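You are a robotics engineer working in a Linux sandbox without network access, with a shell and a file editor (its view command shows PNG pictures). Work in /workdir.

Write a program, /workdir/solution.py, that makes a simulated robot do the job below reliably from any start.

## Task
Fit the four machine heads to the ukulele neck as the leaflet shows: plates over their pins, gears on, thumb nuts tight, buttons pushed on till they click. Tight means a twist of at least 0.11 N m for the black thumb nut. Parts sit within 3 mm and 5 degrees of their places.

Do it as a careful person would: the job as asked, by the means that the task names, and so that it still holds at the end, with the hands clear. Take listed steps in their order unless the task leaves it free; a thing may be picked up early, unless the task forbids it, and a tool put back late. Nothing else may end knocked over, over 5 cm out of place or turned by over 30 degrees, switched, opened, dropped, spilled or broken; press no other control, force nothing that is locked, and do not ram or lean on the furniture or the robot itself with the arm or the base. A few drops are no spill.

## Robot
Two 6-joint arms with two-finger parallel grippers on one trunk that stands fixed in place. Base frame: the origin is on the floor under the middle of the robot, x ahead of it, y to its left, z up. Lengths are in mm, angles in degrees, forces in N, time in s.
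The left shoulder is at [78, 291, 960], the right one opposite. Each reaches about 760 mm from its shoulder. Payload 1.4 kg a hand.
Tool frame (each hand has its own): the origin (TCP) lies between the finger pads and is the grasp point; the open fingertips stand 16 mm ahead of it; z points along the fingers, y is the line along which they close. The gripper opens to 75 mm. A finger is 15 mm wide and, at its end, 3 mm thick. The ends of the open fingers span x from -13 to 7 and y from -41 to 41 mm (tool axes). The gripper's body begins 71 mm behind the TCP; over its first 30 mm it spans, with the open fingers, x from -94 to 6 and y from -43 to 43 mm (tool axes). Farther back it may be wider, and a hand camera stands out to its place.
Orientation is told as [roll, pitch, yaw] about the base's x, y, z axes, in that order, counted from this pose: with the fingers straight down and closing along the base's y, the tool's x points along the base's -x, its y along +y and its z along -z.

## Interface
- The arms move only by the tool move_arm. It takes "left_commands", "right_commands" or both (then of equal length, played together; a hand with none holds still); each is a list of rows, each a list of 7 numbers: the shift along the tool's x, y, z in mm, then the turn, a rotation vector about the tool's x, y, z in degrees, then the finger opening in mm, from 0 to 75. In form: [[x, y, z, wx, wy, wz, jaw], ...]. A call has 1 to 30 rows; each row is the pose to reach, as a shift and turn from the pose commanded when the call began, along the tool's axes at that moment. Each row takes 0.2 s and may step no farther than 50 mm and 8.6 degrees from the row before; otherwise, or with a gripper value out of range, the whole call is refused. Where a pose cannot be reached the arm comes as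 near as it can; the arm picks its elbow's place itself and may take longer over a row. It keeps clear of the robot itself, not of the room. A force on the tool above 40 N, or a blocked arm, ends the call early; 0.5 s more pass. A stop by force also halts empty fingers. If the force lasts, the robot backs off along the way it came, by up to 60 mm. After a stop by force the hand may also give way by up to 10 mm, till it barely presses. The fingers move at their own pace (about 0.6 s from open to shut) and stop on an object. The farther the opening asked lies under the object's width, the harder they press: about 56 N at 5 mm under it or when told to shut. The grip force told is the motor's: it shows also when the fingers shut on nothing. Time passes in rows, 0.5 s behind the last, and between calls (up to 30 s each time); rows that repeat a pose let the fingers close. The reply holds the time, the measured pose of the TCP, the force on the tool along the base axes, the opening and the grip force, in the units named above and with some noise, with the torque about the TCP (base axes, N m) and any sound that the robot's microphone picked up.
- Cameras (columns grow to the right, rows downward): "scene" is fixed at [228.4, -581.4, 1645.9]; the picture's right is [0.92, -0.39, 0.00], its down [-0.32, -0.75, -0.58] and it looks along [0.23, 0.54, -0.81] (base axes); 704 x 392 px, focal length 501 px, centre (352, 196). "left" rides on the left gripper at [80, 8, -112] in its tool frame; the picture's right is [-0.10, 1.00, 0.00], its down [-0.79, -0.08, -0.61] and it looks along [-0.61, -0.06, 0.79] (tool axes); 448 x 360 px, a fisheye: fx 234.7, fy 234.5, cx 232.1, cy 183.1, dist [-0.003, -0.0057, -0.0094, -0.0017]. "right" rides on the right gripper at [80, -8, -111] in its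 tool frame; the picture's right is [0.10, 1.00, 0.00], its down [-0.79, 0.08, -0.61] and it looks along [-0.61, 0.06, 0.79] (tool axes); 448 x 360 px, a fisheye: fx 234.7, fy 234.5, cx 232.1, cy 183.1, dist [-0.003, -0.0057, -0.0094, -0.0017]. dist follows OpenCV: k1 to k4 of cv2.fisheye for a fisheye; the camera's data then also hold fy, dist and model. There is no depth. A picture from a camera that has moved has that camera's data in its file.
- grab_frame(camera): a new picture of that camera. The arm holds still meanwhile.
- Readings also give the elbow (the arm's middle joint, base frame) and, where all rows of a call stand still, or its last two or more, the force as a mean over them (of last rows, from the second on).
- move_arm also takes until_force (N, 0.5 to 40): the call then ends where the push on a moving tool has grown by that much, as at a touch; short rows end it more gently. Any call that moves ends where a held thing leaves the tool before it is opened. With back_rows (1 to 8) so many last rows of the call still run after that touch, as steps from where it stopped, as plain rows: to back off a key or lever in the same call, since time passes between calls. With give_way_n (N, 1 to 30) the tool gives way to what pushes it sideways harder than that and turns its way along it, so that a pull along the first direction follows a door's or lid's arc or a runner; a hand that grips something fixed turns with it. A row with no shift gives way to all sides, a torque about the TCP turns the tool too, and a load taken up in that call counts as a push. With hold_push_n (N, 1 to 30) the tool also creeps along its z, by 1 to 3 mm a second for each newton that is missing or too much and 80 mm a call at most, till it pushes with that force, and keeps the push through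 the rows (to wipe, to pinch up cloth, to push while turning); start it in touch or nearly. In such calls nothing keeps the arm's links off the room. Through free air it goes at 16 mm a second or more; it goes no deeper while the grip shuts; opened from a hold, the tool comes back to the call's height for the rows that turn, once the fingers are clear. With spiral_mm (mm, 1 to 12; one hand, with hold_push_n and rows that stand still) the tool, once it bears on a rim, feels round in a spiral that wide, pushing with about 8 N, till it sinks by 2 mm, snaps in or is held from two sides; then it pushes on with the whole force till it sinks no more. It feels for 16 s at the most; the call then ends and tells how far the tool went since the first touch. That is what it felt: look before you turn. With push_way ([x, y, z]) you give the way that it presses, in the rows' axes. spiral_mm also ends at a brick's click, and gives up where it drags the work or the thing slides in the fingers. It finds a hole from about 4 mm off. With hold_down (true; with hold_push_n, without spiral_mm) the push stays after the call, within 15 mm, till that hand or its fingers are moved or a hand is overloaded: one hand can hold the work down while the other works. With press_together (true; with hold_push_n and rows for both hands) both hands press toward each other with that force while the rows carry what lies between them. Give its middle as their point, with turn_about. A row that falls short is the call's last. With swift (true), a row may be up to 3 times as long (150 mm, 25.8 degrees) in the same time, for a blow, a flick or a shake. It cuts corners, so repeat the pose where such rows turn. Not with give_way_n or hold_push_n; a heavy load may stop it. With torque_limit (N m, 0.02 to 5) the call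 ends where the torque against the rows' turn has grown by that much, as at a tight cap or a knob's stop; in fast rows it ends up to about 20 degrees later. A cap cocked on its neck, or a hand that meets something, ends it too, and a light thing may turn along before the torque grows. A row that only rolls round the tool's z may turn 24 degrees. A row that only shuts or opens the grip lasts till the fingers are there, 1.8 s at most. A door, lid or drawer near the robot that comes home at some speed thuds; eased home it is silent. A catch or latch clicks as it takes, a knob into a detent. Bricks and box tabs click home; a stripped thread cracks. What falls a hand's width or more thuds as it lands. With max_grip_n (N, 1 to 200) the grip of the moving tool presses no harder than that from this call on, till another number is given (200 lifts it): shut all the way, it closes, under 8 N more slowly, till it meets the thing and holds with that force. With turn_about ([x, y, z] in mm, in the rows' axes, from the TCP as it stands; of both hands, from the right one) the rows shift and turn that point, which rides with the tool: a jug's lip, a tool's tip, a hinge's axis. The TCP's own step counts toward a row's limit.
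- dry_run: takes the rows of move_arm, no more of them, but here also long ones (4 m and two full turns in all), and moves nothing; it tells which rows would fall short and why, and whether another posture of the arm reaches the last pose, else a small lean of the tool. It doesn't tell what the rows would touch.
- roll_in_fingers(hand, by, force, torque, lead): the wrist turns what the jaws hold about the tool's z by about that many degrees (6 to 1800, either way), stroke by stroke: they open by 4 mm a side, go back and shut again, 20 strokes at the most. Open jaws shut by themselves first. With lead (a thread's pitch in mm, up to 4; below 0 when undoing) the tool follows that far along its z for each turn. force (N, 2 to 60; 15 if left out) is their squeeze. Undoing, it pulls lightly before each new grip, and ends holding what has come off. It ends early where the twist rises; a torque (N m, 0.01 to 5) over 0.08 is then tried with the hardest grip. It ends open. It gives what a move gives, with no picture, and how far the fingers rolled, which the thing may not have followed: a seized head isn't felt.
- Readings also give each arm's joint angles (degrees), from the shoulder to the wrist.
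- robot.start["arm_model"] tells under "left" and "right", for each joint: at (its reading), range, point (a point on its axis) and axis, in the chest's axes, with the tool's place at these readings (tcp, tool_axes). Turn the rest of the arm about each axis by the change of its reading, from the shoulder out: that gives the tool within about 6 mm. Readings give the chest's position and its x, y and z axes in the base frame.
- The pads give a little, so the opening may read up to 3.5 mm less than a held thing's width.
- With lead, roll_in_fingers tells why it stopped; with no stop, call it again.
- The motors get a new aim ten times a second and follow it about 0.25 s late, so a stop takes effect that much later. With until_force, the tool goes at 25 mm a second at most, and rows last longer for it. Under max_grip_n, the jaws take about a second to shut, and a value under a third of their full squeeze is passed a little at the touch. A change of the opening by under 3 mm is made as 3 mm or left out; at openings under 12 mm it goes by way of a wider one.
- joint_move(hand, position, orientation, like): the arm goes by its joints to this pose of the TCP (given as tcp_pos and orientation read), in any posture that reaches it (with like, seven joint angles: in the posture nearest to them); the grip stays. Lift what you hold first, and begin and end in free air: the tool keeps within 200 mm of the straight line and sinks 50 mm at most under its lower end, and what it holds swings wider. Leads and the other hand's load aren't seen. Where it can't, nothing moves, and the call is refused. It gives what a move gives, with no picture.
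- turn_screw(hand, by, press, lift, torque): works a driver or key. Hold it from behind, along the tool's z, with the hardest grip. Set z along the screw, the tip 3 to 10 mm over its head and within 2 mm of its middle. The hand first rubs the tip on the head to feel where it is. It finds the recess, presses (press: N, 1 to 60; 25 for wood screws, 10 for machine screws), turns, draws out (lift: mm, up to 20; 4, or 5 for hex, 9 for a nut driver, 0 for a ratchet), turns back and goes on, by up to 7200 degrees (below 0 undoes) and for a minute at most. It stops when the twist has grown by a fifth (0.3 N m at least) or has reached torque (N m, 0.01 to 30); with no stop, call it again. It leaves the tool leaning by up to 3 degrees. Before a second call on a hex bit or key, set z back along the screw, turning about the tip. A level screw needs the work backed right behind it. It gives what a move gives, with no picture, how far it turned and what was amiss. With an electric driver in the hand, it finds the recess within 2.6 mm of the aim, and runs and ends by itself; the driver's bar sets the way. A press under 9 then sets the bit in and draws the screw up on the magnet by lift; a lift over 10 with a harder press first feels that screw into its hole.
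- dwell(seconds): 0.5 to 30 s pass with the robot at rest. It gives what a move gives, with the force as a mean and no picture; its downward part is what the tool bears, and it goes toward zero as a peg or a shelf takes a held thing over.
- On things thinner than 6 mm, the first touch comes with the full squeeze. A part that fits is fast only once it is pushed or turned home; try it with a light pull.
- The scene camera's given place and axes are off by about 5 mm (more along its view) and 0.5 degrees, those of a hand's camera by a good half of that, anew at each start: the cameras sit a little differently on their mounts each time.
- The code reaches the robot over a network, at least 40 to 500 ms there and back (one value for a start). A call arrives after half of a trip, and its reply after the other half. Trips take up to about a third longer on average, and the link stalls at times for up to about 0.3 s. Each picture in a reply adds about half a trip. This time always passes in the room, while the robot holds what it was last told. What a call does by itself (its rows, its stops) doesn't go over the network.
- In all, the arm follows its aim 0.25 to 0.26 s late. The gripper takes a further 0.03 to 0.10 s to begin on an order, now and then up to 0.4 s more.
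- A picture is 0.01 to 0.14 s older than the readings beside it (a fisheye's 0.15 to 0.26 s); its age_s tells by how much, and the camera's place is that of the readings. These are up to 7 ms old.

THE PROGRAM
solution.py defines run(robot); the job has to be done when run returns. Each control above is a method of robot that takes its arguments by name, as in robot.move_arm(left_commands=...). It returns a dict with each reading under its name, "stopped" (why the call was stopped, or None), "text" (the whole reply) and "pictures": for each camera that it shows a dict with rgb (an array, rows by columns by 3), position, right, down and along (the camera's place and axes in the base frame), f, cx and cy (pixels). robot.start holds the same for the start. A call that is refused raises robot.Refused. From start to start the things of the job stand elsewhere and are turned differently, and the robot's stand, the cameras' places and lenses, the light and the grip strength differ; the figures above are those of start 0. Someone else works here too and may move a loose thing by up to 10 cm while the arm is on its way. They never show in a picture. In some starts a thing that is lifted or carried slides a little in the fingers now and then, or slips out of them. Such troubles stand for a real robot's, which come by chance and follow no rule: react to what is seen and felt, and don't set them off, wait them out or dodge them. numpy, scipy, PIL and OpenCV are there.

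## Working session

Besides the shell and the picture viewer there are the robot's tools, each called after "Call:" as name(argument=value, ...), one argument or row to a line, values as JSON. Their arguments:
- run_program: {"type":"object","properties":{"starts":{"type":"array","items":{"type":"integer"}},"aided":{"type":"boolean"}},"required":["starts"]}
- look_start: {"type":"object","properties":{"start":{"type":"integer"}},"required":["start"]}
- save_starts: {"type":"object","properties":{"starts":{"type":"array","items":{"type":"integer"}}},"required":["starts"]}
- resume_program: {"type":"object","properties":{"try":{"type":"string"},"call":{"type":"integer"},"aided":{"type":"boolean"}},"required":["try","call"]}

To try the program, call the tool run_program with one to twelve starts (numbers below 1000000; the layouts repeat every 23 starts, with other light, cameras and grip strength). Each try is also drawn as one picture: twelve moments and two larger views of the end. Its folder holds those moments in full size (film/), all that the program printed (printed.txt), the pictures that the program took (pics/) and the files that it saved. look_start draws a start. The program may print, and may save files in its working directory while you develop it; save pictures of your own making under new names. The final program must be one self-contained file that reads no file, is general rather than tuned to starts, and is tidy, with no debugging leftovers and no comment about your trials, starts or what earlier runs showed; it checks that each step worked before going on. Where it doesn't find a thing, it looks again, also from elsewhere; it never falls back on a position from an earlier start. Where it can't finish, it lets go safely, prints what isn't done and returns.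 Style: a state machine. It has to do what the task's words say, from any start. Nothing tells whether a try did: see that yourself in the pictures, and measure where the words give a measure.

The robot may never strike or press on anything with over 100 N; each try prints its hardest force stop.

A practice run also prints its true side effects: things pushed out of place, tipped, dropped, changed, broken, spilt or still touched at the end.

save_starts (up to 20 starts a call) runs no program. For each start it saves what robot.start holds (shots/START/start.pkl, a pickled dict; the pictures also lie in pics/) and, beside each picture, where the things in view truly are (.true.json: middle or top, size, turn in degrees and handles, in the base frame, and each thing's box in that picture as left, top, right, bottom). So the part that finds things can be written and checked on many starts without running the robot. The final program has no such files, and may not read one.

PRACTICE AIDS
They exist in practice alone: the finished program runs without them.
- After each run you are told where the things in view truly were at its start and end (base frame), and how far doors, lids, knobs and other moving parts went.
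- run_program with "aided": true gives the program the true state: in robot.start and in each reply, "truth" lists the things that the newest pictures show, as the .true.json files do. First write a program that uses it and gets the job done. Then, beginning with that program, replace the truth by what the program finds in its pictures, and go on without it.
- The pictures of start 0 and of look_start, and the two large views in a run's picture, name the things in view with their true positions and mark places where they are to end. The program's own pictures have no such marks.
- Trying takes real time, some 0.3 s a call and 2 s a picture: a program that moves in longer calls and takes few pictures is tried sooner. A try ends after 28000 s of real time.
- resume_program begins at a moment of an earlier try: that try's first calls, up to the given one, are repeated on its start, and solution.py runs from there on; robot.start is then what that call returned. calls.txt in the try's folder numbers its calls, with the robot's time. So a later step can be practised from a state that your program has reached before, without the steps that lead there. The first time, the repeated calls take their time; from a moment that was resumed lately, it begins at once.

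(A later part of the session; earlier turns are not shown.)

```bash
cd /workdir && cat dev/src/80_grasp.py
```

```text
# ------------------------------------------------------------------------------------- grasps

@dataclass(frozen=True)
class Kind:
    """How a kind of part is held, and where it ends in the frame of its seat."""
    name: str
    pinch: tuple  # where the pads take it, and the height of their lowest corner
    top: tuple  # where a fingertip can slide it
    width: float
    opening: float
    is_round: bool
    home: tuple
    entry: tuple  # from its home to where the fitting begins
    leeway: tuple = ()  # how far aside, high and turned it may seem when it sits well
    threaded: float = 0  # a height over its home at which its hole is surely round the post
    rest: float = 0  # how high over its home it comes to rest

    @property
    def turns(self):
        """The headings, told from its x axis, from which the fingers can take it."""
        return np.arange(0, 360, 15.0 if self.is_round else 180.0)


KINDS = {
    "plate": Kind("machine head plate", (0, SHAFT_Y, PLATE_THICKNESS), (0, 5, PLATE_THICKNESS), 8, 18, False,
                  (0, 0, 0), (0, 0, 22), (2.5, 2, 4.5), 13),
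    "gear": Kind("brass gear", (0, 0, 2), (0, 0, 8), 24, 38, True,
                 (0, 0, PLATE_THICKNESS), (0, 0, 20), (2.5, 4.5, 6), 11),
    "nut": Kind("thumb nut", (0, 0, 2), (0, 0, 10), 18, 32, True,
                (0, 0, PLATE_THICKNESS + 8), (0, 0, 11), (2.5, 2, 6), 6, 6.2),
    "button": Kind("tuning button", (-1, 0, 0), (0, 0, 9), 27.5, 41, False,
                   (-43.5, SHAFT_Y, SHAFT_Z - 4.5), (-15, 0, 0)),
}
TIPPED_KINDS = {"gear": replace(KINDS["gear"], pinch=(0, 0, 9), top=(0, 0, 24.4), is_round=False),
                "nut": replace(KINDS["nut"], pinch=(0, 0, 6), top=(0, 0, 18.2), is_round=False)}
TILTS = np.arange(-30, 46, 5.0)
HEADINGS = np.arange(0, 360, 15.0)
HOVER = 35


def traits(part):
    return (TIPPED_KINDS if part.is_tipped else KINDS)[part.kind]


def top_of(part):
    return carry(part.pose, traits(part).top)


def grip_pose(place, heading, tilt):
    """The hand with its pads over a place and their lowest corner at its height."""
    pinch = np.stack(np.broadcast_arrays(np.interp(tilt, (0, 45), (-0.8, 2)), 0, 12), -1)
    pose = hand_pose(place, heading, tilt, pinch)
    pose[..., 2, 3] += np.asarray(place)[..., 2] - carry(pose, TOES)[..., 2].min(-1)
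    return pose


def canted_pose(place, heading, tilt, cant, beyond):
    """Like grip_pose, with one finger lower than the other and the pads some way beyond the place."""
    shift = np.stack(np.broadcast_arrays(beyond, 0, 0.15 * np.abs(cant)), -1)
    return frame(place) @ spin(2, heading) @ frame(shift) @ spin(0, cant) @ grip_pose((0, 0, 0), 0, tilt)


@dataclass
class Grasp:
    """An arm, with the hand's heading told from the part's x axis, its tilt and its opening, and more for tight corners."""
    arm: Arm
    turn: float
    tilt: float
    opening: float
    cant: float = 0
    beyond: float = 0

    def pose(self, part):
        return canted_pose(carry(part.pose, traits(part).pinch), yaw_of(part.pose) + self.turn, self.tilt, self.cant, self.beyond)


def awkwardness(shop, arm, ways, opening, skip=None, coming=(), least=1):
    """What speaks against each way, a list of the hand's poses; infinite where it leaves less than the least room."""
    q = arm.model.joints_for(np.array(ways))
    spare = arm.linkage.spare(q).min(0)
    cost = np.full(spare.shape, np.inf)
    fit = spare > 4.5
    if fit.any():
        room = shop.clearance(arm, q[:, fit], opening, skip, True, coming).min(0)
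        tightness = 20 / np.clip(room, 1, 15) + 3 * np.maximum(1 - room, 0)
        cost[fit] = np.where(room > least, tightness + 20 / np.minimum(spare[fit] - 3, 25), np.inf)
    return cost


def grasp_costs(shop, part, poses, entry=(0, 0, 0), finished=False):
    """The costs of holding a part at these poses, over arm, pose, turn and tilt.

    They can be told for the neck as it is, or as finished as it may be when the part's turn comes."""
    kind, coming = traits(part), ("plate", part.kind) * finished
    hands = grip_pose(carry(poses, kind.pinch)[:, None, None], (yaw_of(poses)[:, None] + kind.turns)[..., None], TILTS)
    taste = np.abs(TILTS - 8) / 12
    if poses[:, 2, 3].min(initial=np.inf) < shop.neck.pose[2, 3] - 20:
        ways = [hands, raised(hands, HOVER), raised(hands, NECK_HEIGHT + SHAFT_Z)]
        taste = taste + np.where(shop.is_roofed(part, poses, coming), np.inf, 0)[:, None, None]
    else:
        before = frame(poses[:, :3, :3] @ np.array(entry, float))[:, None, None] @ hands
        ways = [hands, raised(before, HOVER if entry[2] == 0 else 10)] + [before] * bool(entry[0])
        taste = taste + 2.5 * sum(shop.crowding(hands, gap, part) for gap in (kind.width, kind.opening - 3))
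    return np.array([awkwardness(shop, arm, ways, kind.opening, part, coming) + taste for arm in shop.arms])


def taking_costs(shop, part, finished=False):
    """Like grasp_costs where the part lies, and dearer where something would hide it from the camera."""
    kind, costs = traits(part), grasp_costs(shop, part, part.pose[None], finished=finished)
    hands = grip_pose(carry(part.pose, kind.pinch), (yaw_of(part.pose) + kind.turns)[:, None], TILTS)
    eyes, top = (raised(hands, 25) @ shop.arms[0].model.mount)[..., None, :3, 3], top_of(part)
    rays = top + (eyes - top) * np.linspace(0.15, 0.7, 8)[:, None]
    return costs + 10 * (np.minimum(shop.distances(rays), shop.from_neck(rays)).min(-1) < 3)


def free_spots(shop, part):
    """Bare places on the bench, well apart, where a part can be set down."""
    heights = shop.heights
    room = heights.spread(heights.bare).ravel()
    for other in shop.parts:
        if other is not part and other.parent is shop.bench:
            room = np.minimum(room, np.linalg.norm(heights.cells - other.middle[:2], axis=1) - other.shape.radius)
    room = np.minimum(room, shop.beside_neck(np.c_[heights.cells, np.zeros(len(room))]) - 15)
    reach = np.array([np.linalg.norm(heights.cells - arm.linkage.foot[:2], axis=1) for arm in shop.arms])
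    merit = np.minimum(room, part.shape.radius + 25) - 0.08 * np.abs(reach - 390).min(0) - 0.03 * reach.max(0)
    merit[room < part.shape.radius + 6] = -np.inf
    spots = []
    while len(spots) < 10 and np.isfinite(merit.max()):
        spots.append(heights.cells[merit.argmax()])
        merit[np.linalg.norm(heights.cells - spots[-1], axis=1) < 55] = -np.inf
    return np.array(spots).reshape(-1, 2)


def spot_poses(shop, part, spots, options):
    """The part's poses for options of (the spot's number, yaw)."""
    centres = np.c_[spots[options[:, 0].astype(int)], np.full(len(options), shop.bench.pose[2, 3])]
    return frame(centres) @ spin(2, options[:, 1]) @ flat(*-part.shape.middle[:2])


@dataclass
class Plan:
    """How to take a part, and the level pose to bring it to: its home, a stop on the bench, or None for any bare spot."""
    grasp: Grasp
    goal: np.ndarray
    direct: bool
    cost: float
    taking: float


def plan_move(shop, part, home, whim=0, stops=True, aside=False, fitting=None):
    """The cheapest grasp that gets a part home, if need be by setting it down and taking it anew.

    A whim varies the choice, so that what has failed isn't tried in just the same way. A part that
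    is moved aside goes only as far as a stop that the finished neck will leave free. For one that
    is to serve as a tool, fitting tells what speaks against each hold."""
    kind = traits(part)

    def by_hold(costs):
        """A round part is held alike from every heading."""
        return costs.min(2, keepdims=True) if kind.is_round else costs

    taking = taking_costs(shop, part)
    taking += whim * shop.random.uniform(0, 1, taking.shape)
    if fitting is None:
        fitting = grasp_costs(shop, part, home[None], kind.entry)
    goals, ending, onward = home[None], fitting, np.array([np.inf if aside else 0])
    if stops and np.isfinite(taking.min()) and (taking + by_hold(fitting) + onward).min() > 16:
        spots = free_spots(shop, part)
        poses = spot_poses(shop, part, spots, grid(np.arange(len(spots)), [0] if kind.is_round else HEADINGS))
        resting = grasp_costs(shop, part, poses, finished=aside)
        holds, rest = by_hold(resting), np.minimum(by_hold(fitting), 50 if aside else np.inf)
        for _ in range(2):
            after = (holds + rest).min((0, 2, 3)) + 4
            rest = np.minimum(rest, (holds + after[:, None, None]).min(1, keepdims=True, initial=np.inf))
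        goals, ending, onward = np.concatenate([goals, poses]), np.concatenate([fitting, resting], 1), np.append(onward, after)
    total = taking + by_hold(ending) + onward[:, None, None]
    side, goal, turn, tilt = np.unravel_index(total.argmin(), total.shape)
    swivel = kind.turns[ending[side, goal, :, tilt].argmin()] - kind.turns[turn] if kind.is_round else 0
    grasp = Grasp(shop.arms[side], kind.turns[turn], TILTS[tilt], kind.opening)
    return Plan(grasp, goals[goal] @ spin(2, swivel), goal == 0, total.min(), taking[side, 0, turn, tilt] if np.isfinite(total.min()) else np.inf)


def bites(part, hands):
    """For each pose of a hand, how far both pads reach to either side of a round part's middle, below its top."""
    outline = [(x, z) for z, back in ((17.6, -4), (15.5, -5), (13, -7.5), (10, -10.5), (7, -13.5)) for x in np.linspace(back, 6.7, 5)]
    reaches = []
    for y in np.array((-0.5, 0.5)) * traits(part).width:
        pad = carry(hands, np.insert(outline, 1, y, axis=1)) - top_of(part)
        along = (pad * unit(np.cross(hands[:, :3, 1], DOWN))[:, None]).sum(-1)
        reaches += [np.where(pad[..., 2] < -1, way * along, -9).max(1) for way in (-1, 1)]
    return np.min(reaches, axis=0)


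def plan_nip(shop, part, whim):
    """The best way to take a round part out of a corner with the edges of the pads. The fingers may graze."""
    kind, nips = traits(part), []
    options = grid(np.arange(0, 360, 7.5), np.arange(-30, 53, 2), span(10, 5), np.arange(-4.5, 5, 1.5))
    hands = canted_pose(carry(part.pose, kind.pinch), yaw_of(part.pose) + options[:, 0], *options.T[1:])
    bite = bites(part, hands)
    taste = np.abs(options[:, 1] - 8) / 12 + (options[:, 2] / 6) ** 2 + 2 * np.maximum(4 - bite, 0) ** 2 + 4
    options, hands, taste = options[bite > 1], hands[bite > 1], taste[bite > 1] + whim * shop.random.uniform(0, 1, (bite > 1).sum())
    for arm in shop.arms:
        costs = awkwardness(shop, arm, [hands, raised(hands, 15), raised(hands, HOVER)], kind.width + 10, part, least=-2) + taste
        turn, tilt, cant, beyond = options[costs.argmin()]
        nips.append(Plan(Grasp(arm, turn, tilt, kind.width + 10, cant, beyond), None, False, costs.min(), costs.min()))
    return min(nips, key=lambda nip: nip.cost)
```

```bash
cd /workdir && cat dev/src/82_slide.py
```

```text
# --------------------------------------------------------------- sliding parts out of corners


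@dataclass
class Slide:
    """An arm's pose with a fingertip on a part's top, that point of the tool, where it presses, and the way to go."""
    arm: Arm = None
    hand: np.ndarray = None
    toe: np.ndarray = None
    aside: np.ndarray = None
    shift: np.ndarray = None
    cost: float = np.inf


def pokes(arm, part, aside):
    """The shut hand in all manner of attitudes with its lowest point on a part, those points, and what speaks against each.

    A gear is drawn by a corner that dips into its hole, a nut by a level edge that hooks over its rim."""
    place, options = top_of(part) + aside, grid(np.arange(-50, 71, 4), span(45, 9), span(108, 18))
    hands = spin(2, bearing(place - arm.linkage.foot)) @ spin(1, 180 - options[:, 0]) @ spin(0, options[:, 1]) @ spin(2, options[:, 2])
    heights = carry(hands, SHUT_TOES)[..., 2]
    heights -= heights.min(1, keepdims=True)
    toes, sharpness = np.exp(-heights) @ SHUT_TOES / np.exp(-heights).sum(1, keepdims=True), np.sort(heights)[:, 1]
    if aside[2]:
        taste = 10 * np.linalg.norm(hands[:, :2, 2] - 0.75 * unit(aside[:2]), axis=1) + sharpness
    else:
        taste = (180 - lean_of(hands)) / 15 + 3 * np.maximum(3 - sharpness, 0) * (part.kind == "gear")
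    return frame(place) @ hands @ frame(-toes), toes, taste


def toeholds(part, shifts):
    """Where a fingertip may press, told from the middle of a part's top, and what speaks against it for each shift.

    A nut does not follow a fingertip on its top: it is raked by its far rim."""
    if part.shape is SHAPES["nut"]:
        ways = np.pad(circle(1, len(HEADINGS)), ((0, 0), (0, 1)))
        return [(2 * DOWN - 12 * way, np.where(unit(shifts) @ way > 0.99, 20, np.inf)) for way in ways]
    asides = np.pad(circle(6.3, 8), ((1, 0), (0, 1)))
    return [(aside, np.linalg.norm(aside) * (5 if part.is_tipped else 0.6)) for aside in asides]


def ways_out(shop, part):
    """Shifts along the bench by which a part meets nothing and ends on bare wood, and the costs of taking it there."""
    lengths = np.arange(10, 201, 10)
    shifts = np.pad(circle(1, len(HEADINGS)), ((0, 0), (0, 1)))[:, None] * lengths[:, None]
    points = np.pad(shifts, ((0, 0), (1, 0), (0, 0)))[:, :, None] + carry(part.pose, part.shape.dots)
    local = carry(inverse(shop.neck.pose), points)
    room = np.minimum(shop.distances(points), box_distance(local[..., :2], (-30, -400), (30, 90)))
    room = np.minimum(room, shop.from_parts(points, [part] + [other for other in shop.parts if other.trust < 0.4])).min(-1)
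    free = np.cumprod(room[:, 1:] > np.minimum(room[:, :1] - 1, 5), axis=1) > 0
    free &= shop.heights.at(shop.heights.spread(shop.heights.bare), part.middle + shifts) > part.shape.radius
    free &= np.isin(lengths, (30, 50, 70, 100, 130, 160, 200))
    shifts, room = shifts[free], room[:, 1:][free]
    if not len(shifts):
        return shifts, np.zeros(0)
    taking = [grasp_costs(shop, part, frame(shifts * share) @ part.pose, finished=True).min((0, 2, 3)) for share in (0.8, 1)]
    return shifts, np.max(taking, axis=0) + np.linalg.norm(shifts, axis=1) / 25 + np.maximum(14 - room, 0) / 2


def plan_slide(shop, part):
    """The best way to slide a part, with a fingertip on its top, to where a hand can take it."""
    def hindrance(arm, ways):
        return awkwardness(shop, arm, ways + [raised(ways[-1], 22)], 0, part, least=-1)

    (shifts, onward), best = ways_out(shop, part), Slide()
    if not len(shifts):
        return best
    options = sorted(((aside, onward + cost) for aside, cost in toeholds(part, shifts)), key=lambda option: option[1].min())
    for (aside, after), arm in itertools.product(options, shop.arms):
        if not after.min() + 5 < best.cost:
            break
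        hands, toes, taste = pokes(arm, part, aside)
        first = hindrance(arm, [hands]) + taste
        kept = np.argsort(first)[:min(np.isfinite(first).sum(), 40)]
        for number in np.argsort(after)[:20]:
            if len(kept) and first.min() + 2 + after[number] < best.cost:
                ways = [frame(shifts[number] * share) @ hands[kept] for share in np.linspace(0, 1, 6)]
                cost = hindrance(arm, ways) + first[kept] + after[number]
                if cost.min() < best.cost:
                    best = Slide(arm, hands[kept[cost.argmin()]], toes[kept[cost.argmin()]], aside, shifts[number], cost.min())
    return best


def drag(shop, part, plan, shift):
    """Put the fingertip on the part and draw it along."""
    arm, place = plan.arm, top_of(part) + plan.aside
    hand = frame(place - carry(plan.hand, plan.toe)) @ plan.hand
    for height in (8, 3):
        arm.glide(raised(hand, height), plan.toe)
    arm.glide(hand, plan.toe, 3 * DOWN)
    toe = carry(inverse(part.pose) @ arm.pose, plan.toe)
    note("poke", toe, plan.aside, arm.force)  # dev
    missed = toe[2] < traits(part).top[2] - 6 and not plan.aside[2]
    if not missed:
        place, shares = carry(arm.pose, plan.toe), np.linspace(0, 1, int(np.linalg.norm(shift) / 5) + 2)
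        q = arm.model.joints_for(frame(np.outer(shares, shift)) @ hand)
        arm.play([row + arm.strain(row, plan.toe, 3.5 * DOWN + 1.2 * unit(shift)) for row in q])
        moved = (carry(arm.pose, plan.toe) - place) * (1, 1, 0)
        note("slid", moved, shift, arm.force)  # dev
        lay(shop, part, frame(moved) @ part.pose, 2)
        arm.move([arm.model.q])
    arm.lift(22)
    if missed:
        raise Missing(f"the fingertip finds no {KINDS[part.kind].name}")


def slide(shop, part, plan):
    """Slide a part in strides, looking after each whether it has come along."""
    goal, stride, shape = part.middle + plan.shift, 20 if part.kind == "nut" else 70, part.shape
    for _ in range(int(np.linalg.norm(plan.shift) / stride) + 3):
        left = (goal - part.middle) * (1, 1, 0)
        if np.linalg.norm(left) < 10 or part.shape is not shape or unit(left) @ unit(plan.shift) < 0.7:
            break
        drag(shop, part, plan, unit(left) * min(np.linalg.norm(left), stride))
        view, part.is_shy = shop.look(plan.arm), False
        if (plan.aside[2] or shop.shows(view, part)) and not confirm(shop, view, part, 3):
            raise Missing(f"the {KINDS[part.kind].name} has not come along")


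def sweeps(shop, part):
    """A plate's ways, from above to above, on which its shaft's end sweeps a part out, and what speaks against each."""
    shifts, onward = ways_out(shop, part)
    if not np.isfinite(onward.min(initial=np.inf)):
        raise Trouble(f"there is no way out for the {KINDS[part.kind].name}")
    numbers, sides, pitches = grid(np.argsort(onward)[:4], (-90, 90), np.arange(10, 46, 5)).T
    shifts, onward = shifts[numbers.astype(int)], onward[numbers.astype(int)]
    facing = flat(*part.middle[:2], shop.bench.pose[2, 3] + 2) @ spin(2, bearing(shifts) + sides)
    plates = facing @ flat(-8, 0) @ spin(1, -pitches) @ frame(-SHAFT_TIP)
    out, back = 10 * facing[:, :3, 0], -(part.shape.radius + 7) * unit(shifts)
    stops = [back + out - 45 * DOWN, back + out, *np.linspace(back, back + shifts + 6 * unit(shifts), 6)]
    ways = frame(np.array(stops + [stop + shifts for stop in stops[1::-1]])) @ plates
    dots = carry(ways, SHAPES["plate"].dots)
    room = np.minimum(shop.distances(dots), shop.from_parts(dots, [part])).min((0, 2))
    room = np.minimum(room, shop.beside_neck(dots[[0, -1]]).min((0, 2)))
    return ways, onward + np.where(room > -2, (6 - np.minimum(room, 6)) ** 2 / 3, np.inf) + pitches / 8


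def plan_rake(shop, part):
    """How to take a loose plate so that it can sweep a part out, and which one."""
    (ways, costs), kind = sweeps(shop, part), KINDS["plate"]
    hands = ways[:, None, None] @ grip_pose(kind.pinch, kind.turns[:, None], TILTS)[:, :, None]
    using = np.array([awkwardness(shop, arm, hands, kind.width, part, least=-1) + costs for arm in shop.arms]).min(-1)
    plans = [(plan_move(shop, plate, plate.pose, int(plate.balks), fitting=using[:, None]), plate) for plate in shop.loose(["plate"], LIKELY)]
    plans = [(plan, plate) for plan, plate in plans if np.isfinite(plan.cost)]
    if not plans:
        raise Trouble(f"nothing gets at the {KINDS[part.kind].name}")
    return min(plans, key=lambda pair: pair[0].cost)


def sweep(shop, arm, part):
    """Sweep a part out from under the headstock's edge with the shaft of the held plate."""
    ways, costs = sweeps(shop, part)
    costs += awkwardness(shop, arm, hand_for(arm, ways), KINDS["plate"].width, part, least=-2)
    if not np.isfinite(costs.min()):
        raise Trouble(f"the plate's shaft does not get at the {KINDS[part.kind].name}")
    way = ways[:, costs.argmin()]
    shop.travel(arm, hand_for(arm, way[0]))
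    check_hold(shop, arm)
    hands, point = hand_for(arm, way), carry(arm.held.seen_from(arm.model), SHAFT_TIP)
    for hand in hands[1:3]:
        arm.glide(hand, point, step=5)
        note("sweep at", twist_of(inverse(hand) @ arm.pose), arm.force)  # dev
    rows = arm.between(arm.model.joints_for(hands[3:-2]), 5)
    arm.play(arm.rocked([row + arm.strain(row, point, DOWN) for row in rows], point))
    note("swept to", twist_of(inverse(hands[-3]) @ arm.pose), arm.force)  # dev
    arm.move(arm.model.joints_for(hands[-2:]), step=8)
    lay(shop, part, way[-1] @ inverse(way[0]) @ part.pose, 2)


def wanted_room(shop, button, homes, most):
    """How far the leaflet should go back for a hand to bring the buttons to their homes."""
    local, costs = shop.leaflet.local, []
    for distance in np.unique(np.clip((0, 20, 32, 42), 0, max(most, 0))):
        shop.leaflet.local = local @ flat(distance, 0)
        cost = grasp_costs(shop, button, homes, KINDS["button"].entry).min((0, 2, 3)).max()
        costs.append((min(cost, 60) + 6 * (distance > 0) + distance / 10, distance))
    shop.leaflet.local = local
    return min(costs)[1]


def plan_push(shop, distance):
    """The arm and its pose with the shut fingers on the leaflet, as squarely on its middle as may be."""
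    options, way = grid(span(40, 20), (70, 100, 130), span(60, 15), (25, 38, 50)), shop.leaflet.pose[:3, 0]
    places = carry(shop.leaflet.pose @ spin(1, 30), np.c_[np.zeros(len(options)), options[:, :2]])
    hands = hand_pose(places, bearing(way) + options[:, 2], options[:, 3])
    costs = []
    for arm in shop.arms:
        q = arm.model.joints_for(frame(np.outer((-25, distance + 25), way))[:, None] @ hands)
        spare, room = arm.linkage.spare(q).min(0), shop.clearance(arm, q[0], 0)
        taste = (np.abs(options - (0, 100, 0, 38)) / (10, 30, 20, 12)).sum(1)
        costs.append(np.where((spare > 3) & (room > 15), taste + 20 / np.clip(spare, 3, 25), np.inf))
    if not np.isfinite(np.min(costs)):
        raise Trouble("no hand gets at the leaflet")
    side, option = np.unravel_index(np.argmin(costs), np.shape(costs))
    note("PUSH AT", side, options[option], distance)  # dev
    return shop.arms[side], hands[option]


def push_leaflet(shop, arm, hand, distance):
    """Push the leaflet back a little."""
    leaflet = shop.leaflet
    place, way = carry(hand, TIP), leaflet.pose[:3, 0]
    before = frame(-20 * way - 15 * DOWN) @ hand
    shop.park(shop.other(arm))
    shop.travel(arm, before, 0)
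    shop.look(arm)
    for depth in np.arange(-10, distance + 25, 5):
        arm.glide(frame(depth * way) @ hand)
        moved = (carry(arm.pose, TIP) - place) @ way
        note("LEAF", depth, moved, arm.force)  # dev
        if moved > distance - 4 or np.linalg.norm(arm.force) > 9:
            break
    leaflet.put(shop.bench, leaflet.seen_from(shop.bench) @ flat(max(moved, 0), 0), [3, 3, 0, 0, 0, 1.5])
    arm.glide(before, step=8)
    shop.measure(shop.look(arm), leaflet, 0.4)
    note("LEAFLET", twist_of(leaflet.seen_from(shop.neck)))  # dev
```

```bash
cd /workdir && cat dev/src/85_skills.py dev/src/86_stock.py
```

```text
# ------------------------------------------------------------------------------------- skills

ON_BENCH = np.array([3, 3, 0, 0, 0, 8.0])
ON_HEADSTOCK = np.array([1.2, 1.2, 0.8, 3, 3, 5])
AS_TAKEN = np.array([0.8, 0.4, 0.4, 0.8, 0.8, 1.5])
IN_HAND = {"plate": np.array([2.5, 1, 2.5, 5, 8, 5]), "gear": np.array([2.5, 1, 2.5, 3, 8, 0]),
           "nut": np.array([2.5, 1, 2.5, 1, 2.5, 0]), "button": np.array([2.5, 1, 2.5, 3, 8, 5])}
ON_SEAT = np.array([0.4, 0.4, 0.3, 0.5, 0.5, 1.5])
ON_PIN = np.array([0.5, 0.5, 0.2, 0.2, 0.2, 2.5])
OFF_SEAT = np.array([2, 2, 5, 5, 5, 5.0])


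class Missing(Trouble):
    """A part is not where it was last seen."""


def slack_of(part, slack):
    """An upright round part's turn about its own axis doesn't show."""
    return slack * (1, 1, 1, 1, 1, not traits(part).is_round)


def lying_doubt(shop, part):
    return slack_of(part, ON_BENCH if shop.on_bench(part) else ON_HEADSTOCK)


def lay(shop, part, pose, doubt):
    """From now on the part lies near this pose: flat on the bench, or as it has fallen on the headstock."""
    part.parent, part.local = shop.bench, inverse(shop.bench.pose) @ pose
    if not shop.on_headstock(carry(pose, part.shape.middle)):
        part.local = flat(*part.local[:2, 3], 0, yaw_of(part.local))
    shop.belief.reset(part, np.zeros(6))
    shop.belief.loosen(part, doubt * lying_doubt(shop, part))


def hand_for(arm, pose):
    """The hand's pose that gives its part this pose."""
    return pose @ inverse(arm.held.seen_from(arm.model))


def touch_down(shop, arm, pose, level):
    """Lower the fingers' ends on to something at a level over the bench, and learn the hand's height."""
    toe = TOES[carry(pose, TOES)[:, 2].argmin()] - (0, (arm.gap / 2 + 2) * np.clip(10 * pose[2, 1], -1, 1), 0)
    for _ in range(3):
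        arm.glide(pose, toe, 2.5 * DOWN)
        if arm.model.pose_at(arm.aimed_joints)[2, 3] < arm.pose[2, 3] - 1.5 or arm.force[2] > 1.5:
            break
        pose = raised(pose, -3)
    above = carry(arm.pose, toe)[2] - shop.bench.pose[2, 3] - level
    if above > 4.5:
        raise Trouble("the fingers came down on top of something")
    shop.note_touch(arm.model, toe, shop.bench, level)


def pick(shop, part, grasp):
    arm, kind, lies_low = grasp.arm, traits(part), shop.on_bench(part)
    height = max(part.shape.corners[:, 2].max() + 3, 15)
    arm.move([arm.model.joints_for(raised(grasp.pose(part), height - kind.pinch[2]))], grasp.opening, settle=True)
    view = shop.look(arm)
    seen = lies_low and shop.measure(view, part, slack=lying_doubt(shop, part)) or shop.measure(view, part, 0.25)
    if not seen and shop.shows(view, part) and not part.is_shy:
        raise Missing(f"the {kind.name} has gone")
    if lies_low:
        level = PLATE_THICKNESS * (part.kind == "plate")
        touch_down(shop, arm, raised(grasp.pose(part), level - kind.pinch[2]), level)
    arm.glide(grasp.pose(part))
    note("pick off", twist_of(inverse(grasp.pose(part)) @ arm.pose))  # dev
    if grasp.opening < kind.opening and np.linalg.norm(carry(arm.pose, TIP) - carry(grasp.pose(part), TIP)) > 3.5:
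        raise Trouble(f"the fingers do not get round the {kind.name}")
    arm.set_jaw(kind.width + 4, kind.width - 1, 0, 0, 0)
    note("gap", arm.gap, arm.reply[arm.side + "_finger_force"])  # dev
    if not -4 < arm.gap - kind.width < 2.5:
        raise Trouble(f"the fingers did not close on the {kind.name}")
    take_over(arm, part, grasp)


def take_over(arm, part, grasp):
    """The part is in the fingers: they have centred it and turned it square."""
    kind, hand = traits(part), arm.pose
    pinch = carry(part.pose, kind.pinch)
    pinch -= hand[:3, 1] * ((pinch - hand[:3, 3]) @ hand[:3, 1])
    heading = np.degrees(np.arctan2(-hand[0, 1], hand[1, 1]))
    pose = flat(*pinch, heading) @ spin(0, grasp.cant) @ spin(2, 0 if kind.is_round else -grasp.turn) @ frame(-np.array(kind.pinch))
    arm.held, arm.hold = part, inverse(hand) @ pose
    part.put(arm.model, arm.hold, slack_of(part, AS_TAKEN))


def lift_off(shop, arm):
    """Lift the held part, slanting away from the neck if it lies close beside it."""
    shifts, part = np.pad(circle(10), ((0, 0), (0, 1))), arm.held
    room = shop.beside_neck(carry(part.pose, part.shape.dots) + shifts[:, None]).min(1)
    away = shifts[room.argmax()] * (room.max() < 16 and not shop.on_headstock(part.middle))
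    arm.move([arm.model.joints_for(arm.within_reach(frame(away - rise * DOWN) @ arm.pose)) for rise in (15, HOVER)], step=12)


def check_hold(shop, arm):
    """Look at the held part, and at the neck if it shows. Returns the view."""
    part = arm.held
    if not holds(arm):
        raise Missing(f"the {KINDS[part.kind].name} has slipped out")
    view = shop.look(arm)
    if part.kind == "plate":
        shop.measure(view, part, 0.4, 10, IN_HAND[part.kind])
    else:
        # Gloss and round flanks mislead every picture alike, so these must not add up against how the part was taken.
        part.put(arm.model, arm.hold, slack_of(part, AS_TAKEN))
        if not shop.measure(view, part, 0.55 if part.kind == "button" else 0.4, 10) and shop.measure(view, part, 0.78, 10, IN_HAND[part.kind]):
            arm.hold = part.seen_from(arm.model)
    return view


def holds(arm):
    return arm.held is not None and arm.gap > KINDS[arm.held.kind].width - 5


def let_go(shop, arm, parent, opening):
    part, arm.held = arm.held, None
    if part is not None:
        part.hand_over(parent)
    q = arm.model.q
    arm.play([q] * 5, [arm.jaw, arm.jaw, opening, opening, opening], max_grip_n=200)
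    arm.lift(18)


def set_down(shop, arm, goal):
    """Lay the held part on the bench."""
    part = arm.held
    shop.travel(arm, hand_for(arm, raised(goal, 25)))
    check_hold(shop, arm)
    arm.glide(hand_for(arm, goal), carry(part.seen_from(arm.model), traits(part).pinch), 3 * DOWN, step=4)
    note("set down at", part.seen_from(shop.bench)[2, 3], arm.force)  # dev
    let_go(shop, arm, shop.bench, traits(part).opening)
    doubt, part.shape = 2 if part.is_tipped else 0.5, SHAPES[part.kind]
    lay(shop, part, part.pose, doubt)


def offset(shop, part, home):
    """The part's twist from its home, which is told in the neck's frame."""
    return twist_of(inverse(home) @ part.seen_from(shop.neck))


def line_up(shop, arm, goal):
    """Bring the held part to a pose in the neck's frame, looking and correcting."""
    for attempt in range(4):
        view = check_hold(shop, arm)
        off = offset(shop, arm.held, goal)
        note("line up", off)  # dev
        if view.anchored and attempt and np.linalg.norm(off[:3]) < 1.8:
            return
        hand = hand_for(arm, shop.neck.pose @ goal)
        if np.linalg.norm(off[3:]) > 15 or arm.linkage.spare(arm.model.joints_for(hand)) < 1:
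            raise Trouble("the part has shifted too far in the fingers")
        arm.glide(hand)


def lower(shop, arm, home, height, force=0, aside=(0, 0)):
    """Bring the held part to a height over its home and press. Returns the height that it gets to."""
    point = arm.held.seen_from(arm.model)[:3, 3]
    arm.glide(hand_for(arm, shop.neck.pose @ flat(*aside, height) @ home), point, force * DOWN)
    note("lower", height, force, offset(shop, arm.held, home), arm.force)  # dev
    return offset(shop, arm.held, home)[2]


def ring(count, radius):
    """Places to try, the first in the middle, then ever farther out."""
    turns = np.arange(count)
    return radius * np.sqrt(turns / (count - 1))[:, None] * np.c_[np.cos(2.4 * turns), np.sin(2.4 * turns)]


def thread(shop, arm, home):
    """Get the held part's hole over the tip of its post, lifting off and looking again where it misses."""
    kind = KINDS[arm.held.kind]
    for attempt, aside in enumerate(ring(7, 2.5)):
        if kind.rest:
            caught = feel_post(shop, arm, home, aside, (-1) ** attempt)
        else:
            caught = lower(shop, arm, home, kind.threaded, 0, aside) < kind.threaded + 2.5
        if caught:
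            return
        lower(shop, arm, home, kind.entry[2] - 1)
        check_hold(shop, arm)
    raise Trouble(f"the {kind.name} misses its post")


def feel_post(shop, arm, home, aside, way):
    """A nut takes in no more than the post's point.

    Whether that already holds it, or else it rests lower at a place than with its face on the post."""
    kind, beside = KINDS["nut"], 6 * way * unit((inverse(shop.neck.pose) @ arm.pose)[:2, 1])
    if lower(shop, arm, home, kind.entry[2], 0, beside) < 9 and np.linalg.norm(offset(shop, arm.held, home)[:2]) < 3.2:
        return lower(shop, arm, home, kind.threaded, 2) < 9
    top = lower(shop, arm, home, kind.threaded + 1, 3, beside)
    lower(shop, arm, home, max(top + 2.5, kind.entry[2] - 2), 0, aside)
    return 0.8 < top - lower(shop, arm, home, top - 1.8, 3, aside) < 4.5


def work_down(shop, arm, home, height, attempt, lean=6, press=2.0, drag=2.5):
    """Coax the held part past what it has caught on at a height."""
    angle = 2.4 * attempt
    way = arm.pose[:3, 1] * np.cos(angle) + np.cross(arm.pose[:3, 1], DOWN) * np.sin(angle)
    goal = hand_for(arm, shop.neck.pose @ raised(home, height))
    arm.coax(goal, arm.held.seen_from(arm.model)[:3, 3], press * DOWN, drag * way, lean, True)
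    note("coax", attempt, offset(shop, arm.held, home), arm.force)  # dev
    return offset(shop, arm.held, home)[2]


def sink(shop, arm, home):
    """Get the held part past the shoulder of its post and down to its home."""
    kind = KINDS[arm.held.kind]
    shoulder = SHOULDER - kind.home[2]
    height = lower(shop, arm, home, shoulder - 3.5)
    for attempt in range(6):
        if height < shoulder - 2:
            return lower(shop, arm, home, 0, 3)
        height = work_down(shop, arm, home, shoulder - 1, attempt)
    raise Trouble(f"the {kind.name} does not go down its post")


def draw_off(shop, arm, home):
    """Draw the held part back the way it went on. False if it is fast."""
    entry = np.array(KINDS[arm.held.kind].entry)
    way = (shop.neck.pose @ home)[:3, :3] @ unit(entry)
    for _ in range(2):
        left = np.linalg.norm(entry) + 4 - offset(shop, arm.held, home)[:3] @ unit(entry)
        if left < 4:
            return True
        arm.glide(arm.within_reach(frame(left * way) @ arm.pose), arm.held.seen_from(arm.model)[:3, 3])
    return offset(shop, arm.held, home)[:3] @ unit(entry) > np.linalg.norm(entry) - 4


def sits_well(shop, part, home):
    off = offset(shop, part, home)
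    note("AFTER", part.kind, off)  # dev
    errors = np.linalg.norm(off[:2]), off[2] - KINDS[part.kind].rest, np.linalg.norm(slack_of(part, off)[3:])
    return np.less(errors, KINDS[part.kind].leeway).all()


def inspect(shop, arm, part, home):
    """Whether a part that was let go at its home sits there, as seen from here or else from elsewhere."""
    for attempt, arm in enumerate((arm, arm, shop.other(arm))):
        if attempt:
            shop.park(shop.other(arm))
            poses, _ = viewpoints(shop, arm, carry(shop.neck.pose @ home, (0, 0, 0)), (150, 180), 95)
            if not len(poses):
                continue
            shop.travel(arm, poses[shop.random.integers(len(poses))], 50)
        part.put(shop.neck, raised(home, KINDS[part.kind].rest), slack_of(part, ON_SEAT))
        view, support = shop.look(arm), 0.65 if part.kind == "nut" else 0.55
        if view.anchored and shop.measure(view, part, support, slack=slack_of(part, OFF_SEAT)) and sits_well(shop, part, home):
            return True
    return False


# ------------------------------------------------------------------------------- keeping stock

LIKELY = 0.55  # the trust above which a find is taken for a part


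def adopt(shop, part, find, doubt):
    part.kind, part.shape = find.kind, find.shape
    lay(shop, part, find.pose, doubt)


def take_stock(shop, views, kinds, centre, reach):
    """Note the parts that the views show round a place. Returns the likely ones among them."""
    found = []
    for find in detect(shop, views, kinds, centre, reach):
        part = shop.part_at(find.middle, find.kind)
        if part is None or part in found:
            part = Thing(shop.belief, find.kind, find.shape, shop.bench, np.eye(4), np.zeros(6))
            shop.parts.append(part)
        elif part.parent is not shop.bench or (part.kind != find.kind and part.trust > find.support):
            continue
        part.trust = find.support
        adopt(shop, part, find, 1)
        found.append(part)
    shop.heights.leave_out(shop.loose(KINDS, 0.6))
    return [part for part in found if part.trust > LIKELY]


def look_round(shop, kinds, centre, reach, enough):
    """Take new views round a place, with one arm and then the other, until they show enough."""
    cells = bench_cells(shop)
    cells = cells[np.linalg.norm(cells[:, :2] - centre[:2], axis=1) < reach]
    wanted, views, found = np.full(len(cells), 3.0), [], []
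    for arm in shop.nearest_first(centre):
        shop.park(shop.other(arm))
        if shop.beside_neck(centre) < 40:
            views += orbit(shop, arm, (150, 190), 95, 3)
        views += cover(shop, arm, cells, wanted, 2 + reach // 150, shop.random.uniform(110, 190))
        found = take_stock(shop, views, kinds, centre, reach)
        note("FOUND", *[(part.kind, round(float(part.trust), 2), *part.middle[:2].round().tolist()) for part in found])  # dev
        if enough(found):
            break
    return found


def look_all_over(shop, kinds, enough):
    """Look first where the headstock hides the bench, then over all of it. Returns whether that has shown enough."""
    return any(enough(look_round(shop, kinds, shop.neck.pose[:3, 3], reach, enough)) for reach in (150, 480))


def newly_found(shop, kind, place):
    """Look round a place for parts of a kind that were not known."""
    known = shop.loose([kind])

    def new(found):
        return [part for part in found if part not in known]

    return new(look_round(shop, [kind], place, 150, new))


def confirm(shop, view, part, doubt=1):
    """Make sure from close by that a part lies where it is thought to, which way up, and how it is turned."""
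    if not shop.shows(view, part):
        return part.is_shy
    if not shop.on_bench(part):
        return shop.measure(view, part, 0.4) or part.is_shy
    seen = shop.measure(view, part, slack=doubt * lying_doubt(shop, part))
    find = appraise(shop, [view], part.kind, part.pose[:3, 3], part.is_tipped)
    note("confirm", part.kind, find.support, find.snugness, twist_of(inverse(part.pose) @ find.pose), find.shape is part.shape)  # dev
    turned = not traits(part).is_round and abs(wrap(yaw_of(find.pose) - yaw_of(part.pose))) > 15
    if (turned or find.shape is not part.shape) and find.support > 0.7:
        adopt(shop, part, find, 0.5)
    return find.support > (0.35 * (part.kind != "gear") if seen else 0.6) or part.is_shy


def resting_place(shop, arm):
    """A pose on a bare spot of the bench to which the hand can bring what it holds.

    A part that was taken on its side is leaned so far that it falls flat."""
    part = arm.held
    spots = free_spots(shop, part)
    options = grid(np.arange(len(spots)), HEADINGS, (-55, -42, 42, 55) if part.is_tipped else [0])
    middle = frame(part.shape.middle)
    poses = spot_poses(shop, part, spots, options) @ middle @ spin(1, options[:, 2]) @ inverse(middle)
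    poses[:, 2, 3] += shop.bench.pose[2, 3] - carry(poses, part.shape.corners)[..., 2].min(-1)
    hands = hand_for(arm, poses)
    cost = awkwardness(shop, arm, [hands, raised(hands, HOVER)], traits(part).opening, part)
    if not np.isfinite(cost.min(initial=np.inf)):
        raise Trouble("there is no place to lay the part down")
    return poses[(cost + np.linalg.norm(twist_of(inverse(arm.pose) @ hands), axis=1) / 100 - np.abs(options[:, 2]) / 5).argmin()]
```

```bash
cd /workdir && cat dev/src/90_machine.py
```

```text
# --------------------------------------------------------------------------- the state machine

@dataclass
class Step:
    """One part to fit on one seat. Its part is the one that sits there so far."""
    kind: str
    seat: int
    part: Thing = None
    done: bool = False
    setbacks: float = 0


class Job:
    """Each state is a method that does one thing, checks it and returns the next state."""

    PATIENCE = 8

    def __init__(self, robot):
        self.shop = Shop(robot)
        self.steps = {(kind, seat): Step(kind, seat) for kind in KINDS for seat in range(len(SEATS))}
        self.step, self.arm = self.steps["plate", 0], self.shop.arms[0]
        self.part = self.stray = self.plan = self.goal = self.turner = self.leaflet_place = None
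        self.aside, self.mishaps, self.pushes_left = False, 0, 3

    def run(self):
        state = self.survey
        while state is not None:
            note("STATE", state.__name__)  # dev
            try:
                state = state()
            except Trouble as trouble:
                print(f"{state.__name__}: {trouble}")
                note("TROUBLE", trouble)  # dev
                state = self.after_trouble(state)

    def after_trouble(self, state):
        if state == self.finish:
            return self.report
        if state not in (self.survey, self.recover, self.put_back):
            self.setback(1)
            return self.recover
        self.mishaps += 1
        if self.mishaps >= 4:
            return self.finish
        return self.survey if state == self.survey else self.recover

    def setback(self, weight):
        if not self.aside:
            self.step.setbacks += weight
        if self.part is not None:
            self.part.balks += weight

    @property
    def home(self):
        """Where the present step's part belongs, in the neck's frame."""
        plate = self.steps["plate", self.step.seat].part
        if self.step.kind == "button" and plate is not None:
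            return button_home(self.shop, plate)
        return SEATS[self.step.seat] @ frame(KINDS[self.step.kind].home)

    def is_due(self, step):
        below = list(KINDS)[:list(KINDS).index(step.kind)]
        return not step.done and step.setbacks < self.PATIENCE and all(self.steps[kind, step.seat].done for kind in below)

    def lacking(self, kind):
        return sum(step.kind == kind and step.part is None for step in self.steps.values())

    def likeliest(self, kind, trust=LIKELY):
        """The loose parts of a kind that are still needed."""
        return sorted(self.shop.loose([kind], trust), key=lambda part: 0.05 * part.balks - part.trust)[:self.lacking(kind)]

    def is_in_the_way(self, part):
        """A part that has fallen on the headstock is, and one that the shafts will shut in."""
        shop = self.shop
        if not shop.on_bench(part):
            return part.balks < 6
        return not shop.fitted and part.balks < 3 and shop.beside_neck(part.middle) < 70 and taking_costs(shop, part, True).min() > 14

    # ---- getting ready

    def survey(self):
        shop = self.shop

        def unsure():
            return [kind for kind in KINDS if len(shop.loose([kind], 0.7)) < self.lacking(kind)]

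        survey(shop)
        take_stock(shop, shop.survey, KINDS, shop.neck.pose[:3, 3], 480)
        if unsure():
            look_all_over(shop, unsure(), lambda found: not unsure())
        note("SURVEYED", *[(part.kind, round(float(part.trust), 2), *part.middle[:2].round().tolist()) for part in shop.parts])  # dev
        shop.heights, self.leaflet_place = Heights(shop), shop.leaflet.middle
        return self.choose

    def make_room(self):
        """The leaflet may stand too close behind the neck for a hand to get at the far shafts. It may go back by 42 mm."""
        shop = self.shop
        homes = shop.neck.pose @ np.array(SEATS[2:]) @ frame(KINDS["button"].home)
        most = 42 - np.linalg.norm(shop.leaflet.middle - self.leaflet_place)
        distance = sum(wanted_room(shop, button, homes, most) for button in self.likeliest("button")[:1])
        self.pushes_left = self.pushes_left - 1 if distance else 0
        if distance:
            self.arm, hand = plan_push(shop, distance)
            push_leaflet(shop, self.arm, hand, distance)
        return self.choose

    def choose(self):
        """Take up the next step, once what is in the way has been moved aside."""
        shop, self.mishaps, self.stray = self.shop, 0, None
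        if self.pushes_left:
            return self.make_room
        step = self.step = next((step for step in self.steps.values() if self.is_due(step)), None)
        if step is None:
            return self.finish
        cramped = [part for kind in KINDS for part in self.likeliest(kind) if self.is_in_the_way(part)]
        self.aside = len(cramped) > 1 or any(part.kind != step.kind or not shop.on_bench(part) for part in cramped)
        if self.aside:
            self.part = min(cramped, key=lambda part: min(taking_costs(shop, part).min(), 50) + 20 * (part.kind == step.kind))
            self.step = self.steps[self.part.kind, np.argmin([np.linalg.norm(offset(shop, self.part, seat)[:2]) for seat in SEATS])]
            return self.approach
        self.part = step.part
        if step.part is not None:
            return self.check

        def bother(part):
            direct = plan_move(shop, part, shop.neck.pose @ self.home, stops=False).cost
            return min(direct, 40) + min(taking_costs(shop, part).min(), 30) + 10 * (part.balks - part.trust)

        self.part = min(cramped or self.likeliest(step.kind, LIKELY if step.setbacks < 3 else 0.45), key=bother, default=None)
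        return self.search if self.part is None else self.approach

    # ---- finding

    def search(self):
        """No part of the kind is known any more: look over the whole bench again."""
        self.setback(1)
        if not look_all_over(self.shop, [self.step.kind], bool):
            self.setback(2)
            print(f"search: no {KINDS[self.step.kind].name} is to be seen")
        return self.choose

    def approach(self):
        """Hover over the part and make sure of its kind and its pose."""
        shop, part = self.shop, self.part
        if self.step.setbacks >= self.PATIENCE and not self.aside:
            return self.choose
        shop.heights.leave_out([part] if part.trust > LIKELY else [])
        plan = self.plan = plan_move(shop, part, shop.neck.pose @ self.home, int(part.balks), aside=self.aside or part.is_tipped)
        if plan.taking > 18 and shop.on_bench(part) and traits(part).is_round:
            plan = self.plan = min(plan, plan_nip(shop, part, int(part.balks)), key=lambda plan: plan.taking)
        note("PLAN", part.kind, "aside" if self.aside else self.step.seat, part.middle, plan.grasp.arm.side, plan.grasp.turn, plan.grasp.tilt, plan.direct, plan.cost, plan.taking, "nip" if plan.goal is None else plan.goal[:3, 3], plan.grasp.cant, plan.grasp.beyond)  # dev
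        if plan.taking > 25 and shop.on_bench(part):
            way_out = plan_slide(shop, part)
            note("SLIDE", way_out.cost, way_out.shift, way_out.aside)  # dev
            if way_out.cost < plan.taking + 5:
                self.plan = way_out
                return self.slide_out
            if not np.isfinite(plan.taking) and traits(part).is_round:
                return self.fetch_rake
        if not np.isfinite(plan.taking):
            raise Trouble(f"no hand can take the {KINDS[part.kind].name}")
        return self.hover(plan.grasp.arm, raised(plan.grasp.pose(part), HOVER), plan.grasp.opening) or self.pick

    def hover(self, arm, pose, opening):
        """Go over the part and look. Returns the state to go on with if it doesn't lie as planned."""
        shop, part, before, shape = self.shop, self.part, self.part.pose, self.part.shape
        self.arm = arm
        shop.park(shop.other(arm))
        shop.travel(arm, pose, opening)
        if not confirm(shop, shop.look(arm), part):
            return self.find_again
        change = twist_of(inverse(before) @ part.pose)
        if np.linalg.norm(change[:3]) > 15 or abs(change[5]) > 12 or part.shape is not shape:
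            self.setback(0.25)
            return self.choose if self.aside else self.approach
        return None

    def find_again(self):
        """The part does not show where it was: look round that place. If it is there after all, it is shy."""
        shop, part, place = self.shop, self.part, self.part.middle
        self.setback(0.5)
        shop.parts.remove(part)
        self.part = None
        for other in newly_found(shop, part.kind, place):
            other.balks = part.balks
            other.is_shy = np.linalg.norm(other.middle - place) < 8 and other.trust > 0.6
        return self.choose

    # ---- moving parts

    def slide_out(self):
        """No hand gets round the part where it lies: slide it out with a fingertip."""
        self.setback(0.5)
        instead = self.hover(self.plan.arm, raised(self.plan.hand, 22), 0)
        if instead is None:
            slide(self.shop, self.part, self.plan)
        return instead or self.choose

    def fetch_rake(self):
        """Not even a fingertip gets at the part: take a loose plate, whose shaft reaches farther."""
        self.plan, plate = plan_rake(self.shop, self.part)
        self.setback(0.4)
        self.stray, self.part, self.aside, grasp = self.part, plate, True, self.plan.grasp
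        note("RAKE", plate.middle, grasp.arm.side, grasp.turn, grasp.tilt, self.plan.direct, self.plan.cost)  # dev
        return self.hover(grasp.arm, raised(grasp.pose(plate), HOVER), grasp.opening) or self.pick

    def sweep_out(self):
        sweep(self.shop, self.arm, self.stray)
        set_down(self.shop, self.arm, resting_place(self.shop, self.arm))
        self.part = self.stray
        return self.find_again

    def pick(self):
        shop, part, plan, is_round = self.shop, self.part, self.plan, traits(self.part).is_round
        self.goal = None if plan.goal is None or part.is_tipped else plan.goal @ spin(2, plan.grasp.turn * is_round)
        if plan.direct:
            self.goal = self.home @ spin(2, yaw_of(inverse(shop.neck.pose @ self.home) @ self.goal) * is_round)
        pick(shop, part, plan.grasp)
        if self.is_fast(6):
            return self.release
        lift_off(shop, self.arm)
        check_hold(shop, self.arm)
        if not plan.direct:
            return self.restage
        return self.bring if self.stray is None else self.sweep_out

    def is_fast(self, within):
        """Draw the held part off its post or shaft, if it is that near to it. True if it doesn't come."""
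        off = offset(self.shop, self.part, self.home)
        return np.linalg.norm(off[:2]) < within and abs(off[2]) < 25 and not draw_off(self.shop, self.arm, self.home)

    def restage(self):
        """Lay the part down where it can be taken in a better way."""
        set_down(self.shop, self.arm, resting_place(self.shop, self.arm) if self.goal is None else self.goal)
        self.setback(0.4)
        return self.choose if self.aside else self.approach

    def bring(self):
        shop, arm = self.shop, self.arm
        entry = self.goal @ frame(KINDS[self.part.kind].entry)
        shop.travel(arm, hand_for(arm, shop.neck.pose @ raised(entry, 12)))
        line_up(shop, arm, entry)
        return self.push_on if self.part.kind == "button" else self.put_on

    # ---- fitting

    def put_on(self):
        thread(self.shop, self.arm, self.goal)
        if self.part.kind != "nut":
            sink(self.shop, self.arm, self.goal)
        return self.release

    def push_on(self):
        pusher = ButtonPusher(self.shop, self.arm, self.steps["plate", self.step.seat].part)
        pusher.enter()
        pusher.push()
        return self.release

    def release(self):
        self.step.part = self.part
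        self.shop.fitted.add((self.step.kind, self.step.seat))
        let_go(self.shop, self.arm, self.shop.neck, KINDS[self.part.kind].opening - 3)
        return self.check

    def check(self):
        """See whether the part sits in its place. A button has told so by its click."""
        return self.accept if self.part.kind == "button" or inspect(self.shop, self.arm, self.part, self.home) else self.look_closer

    def look_closer(self):
        """The part does not show in its place: find it anew from all round. It may sit well after all."""
        shop, lost = self.shop, self.part
        self.setback(1)
        shop.parts.remove(lost)
        self.part = self.step.part = None
        for part in newly_found(shop, lost.kind, carry(shop.neck.pose @ self.home, (0, 0, 0))):
            part.balks = lost.balks
            if sits_well(shop, part, self.home):
                self.part = self.step.part = part
                return self.accept
        print(f"check: the {KINDS[lost.kind].name} is not in its place")
        return self.choose

    def accept(self):
        shop, part = self.shop, self.part
        height = np.clip(offset(shop, part, self.home)[2], 0, KINDS[part.kind].rest)
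        part.put(shop.neck, raised(self.home, height), slack_of(part, ON_SEAT))
        if part.kind == "nut":
            self.turner = NutTurner(shop, part, self.steps["plate", self.step.seat].part, SEATS[self.step.seat])
            return self.run_down
        if part.kind == "gear":
            shop.landmarks.append(part)
        self.step.done = True
        return self.choose

    def run_down(self):
        self.arm = self.turner.arm
        self.turner.arrive()
        return self.tighten if self.turner.run_down() else self.straighten

    def straighten(self):
        """The plate has turned on its pin: set it square while the nut is still loose."""
        arm, hand = plan_straightening(self.shop, SEATS[self.step.seat])
        if arm is not None:
            self.arm = arm
            straighten(self.shop, arm, hand)
        return self.run_down

    def tighten(self):
        if not any(self.turner.tighten() for _ in range(3)):
            raise Trouble("the thumb nut does not get tight")
        self.turner.sight()
        self.step.done = True
        return self.choose

    # ---- troubles and the end

    def recover(self):
        """Free the hand, and lay down or find again what it held."""
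        shop, arm = self.shop, self.arm
        if holds(arm):
            return self.put_back
        lost = arm.held is not None
        if lost or shop.clearance(arm, arm.model.q, arm.gap) < 8:
            let_go(shop, arm, shop.bench, max(arm.gap, KINDS[self.step.kind].opening) if arm.gap > 1.5 else 6)
        if lost:
            lay(shop, self.part, self.part.pose, 1)
        return self.find_again if self.part is not None and self.part.parent is shop.bench and (lost or self.part.balks > 1) else self.choose

    def put_back(self):
        """Take the held part off the neck, if it comes off, and lay it on the bench."""
        shop, arm = self.shop, self.arm
        if self.is_fast(25):
            return self.release
        arm.lift(15)
        set_down(shop, arm, resting_place(shop, arm))
        return self.choose

    def finish(self):
        for arm in self.shop.arms:
            if holds(arm):
                set_down(self.shop, arm, resting_place(self.shop, arm))
            self.shop.park(arm)
        return self.report

    def report(self):
        undone = [f"{KINDS[step.kind].name} {step.seat + 1}" for step in self.steps.values() if not step.done]
        print("Not done: " + ", ".join(undone) if undone else "All four machine heads are fitted.")


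def run(robot):
    Job(robot).run()
```

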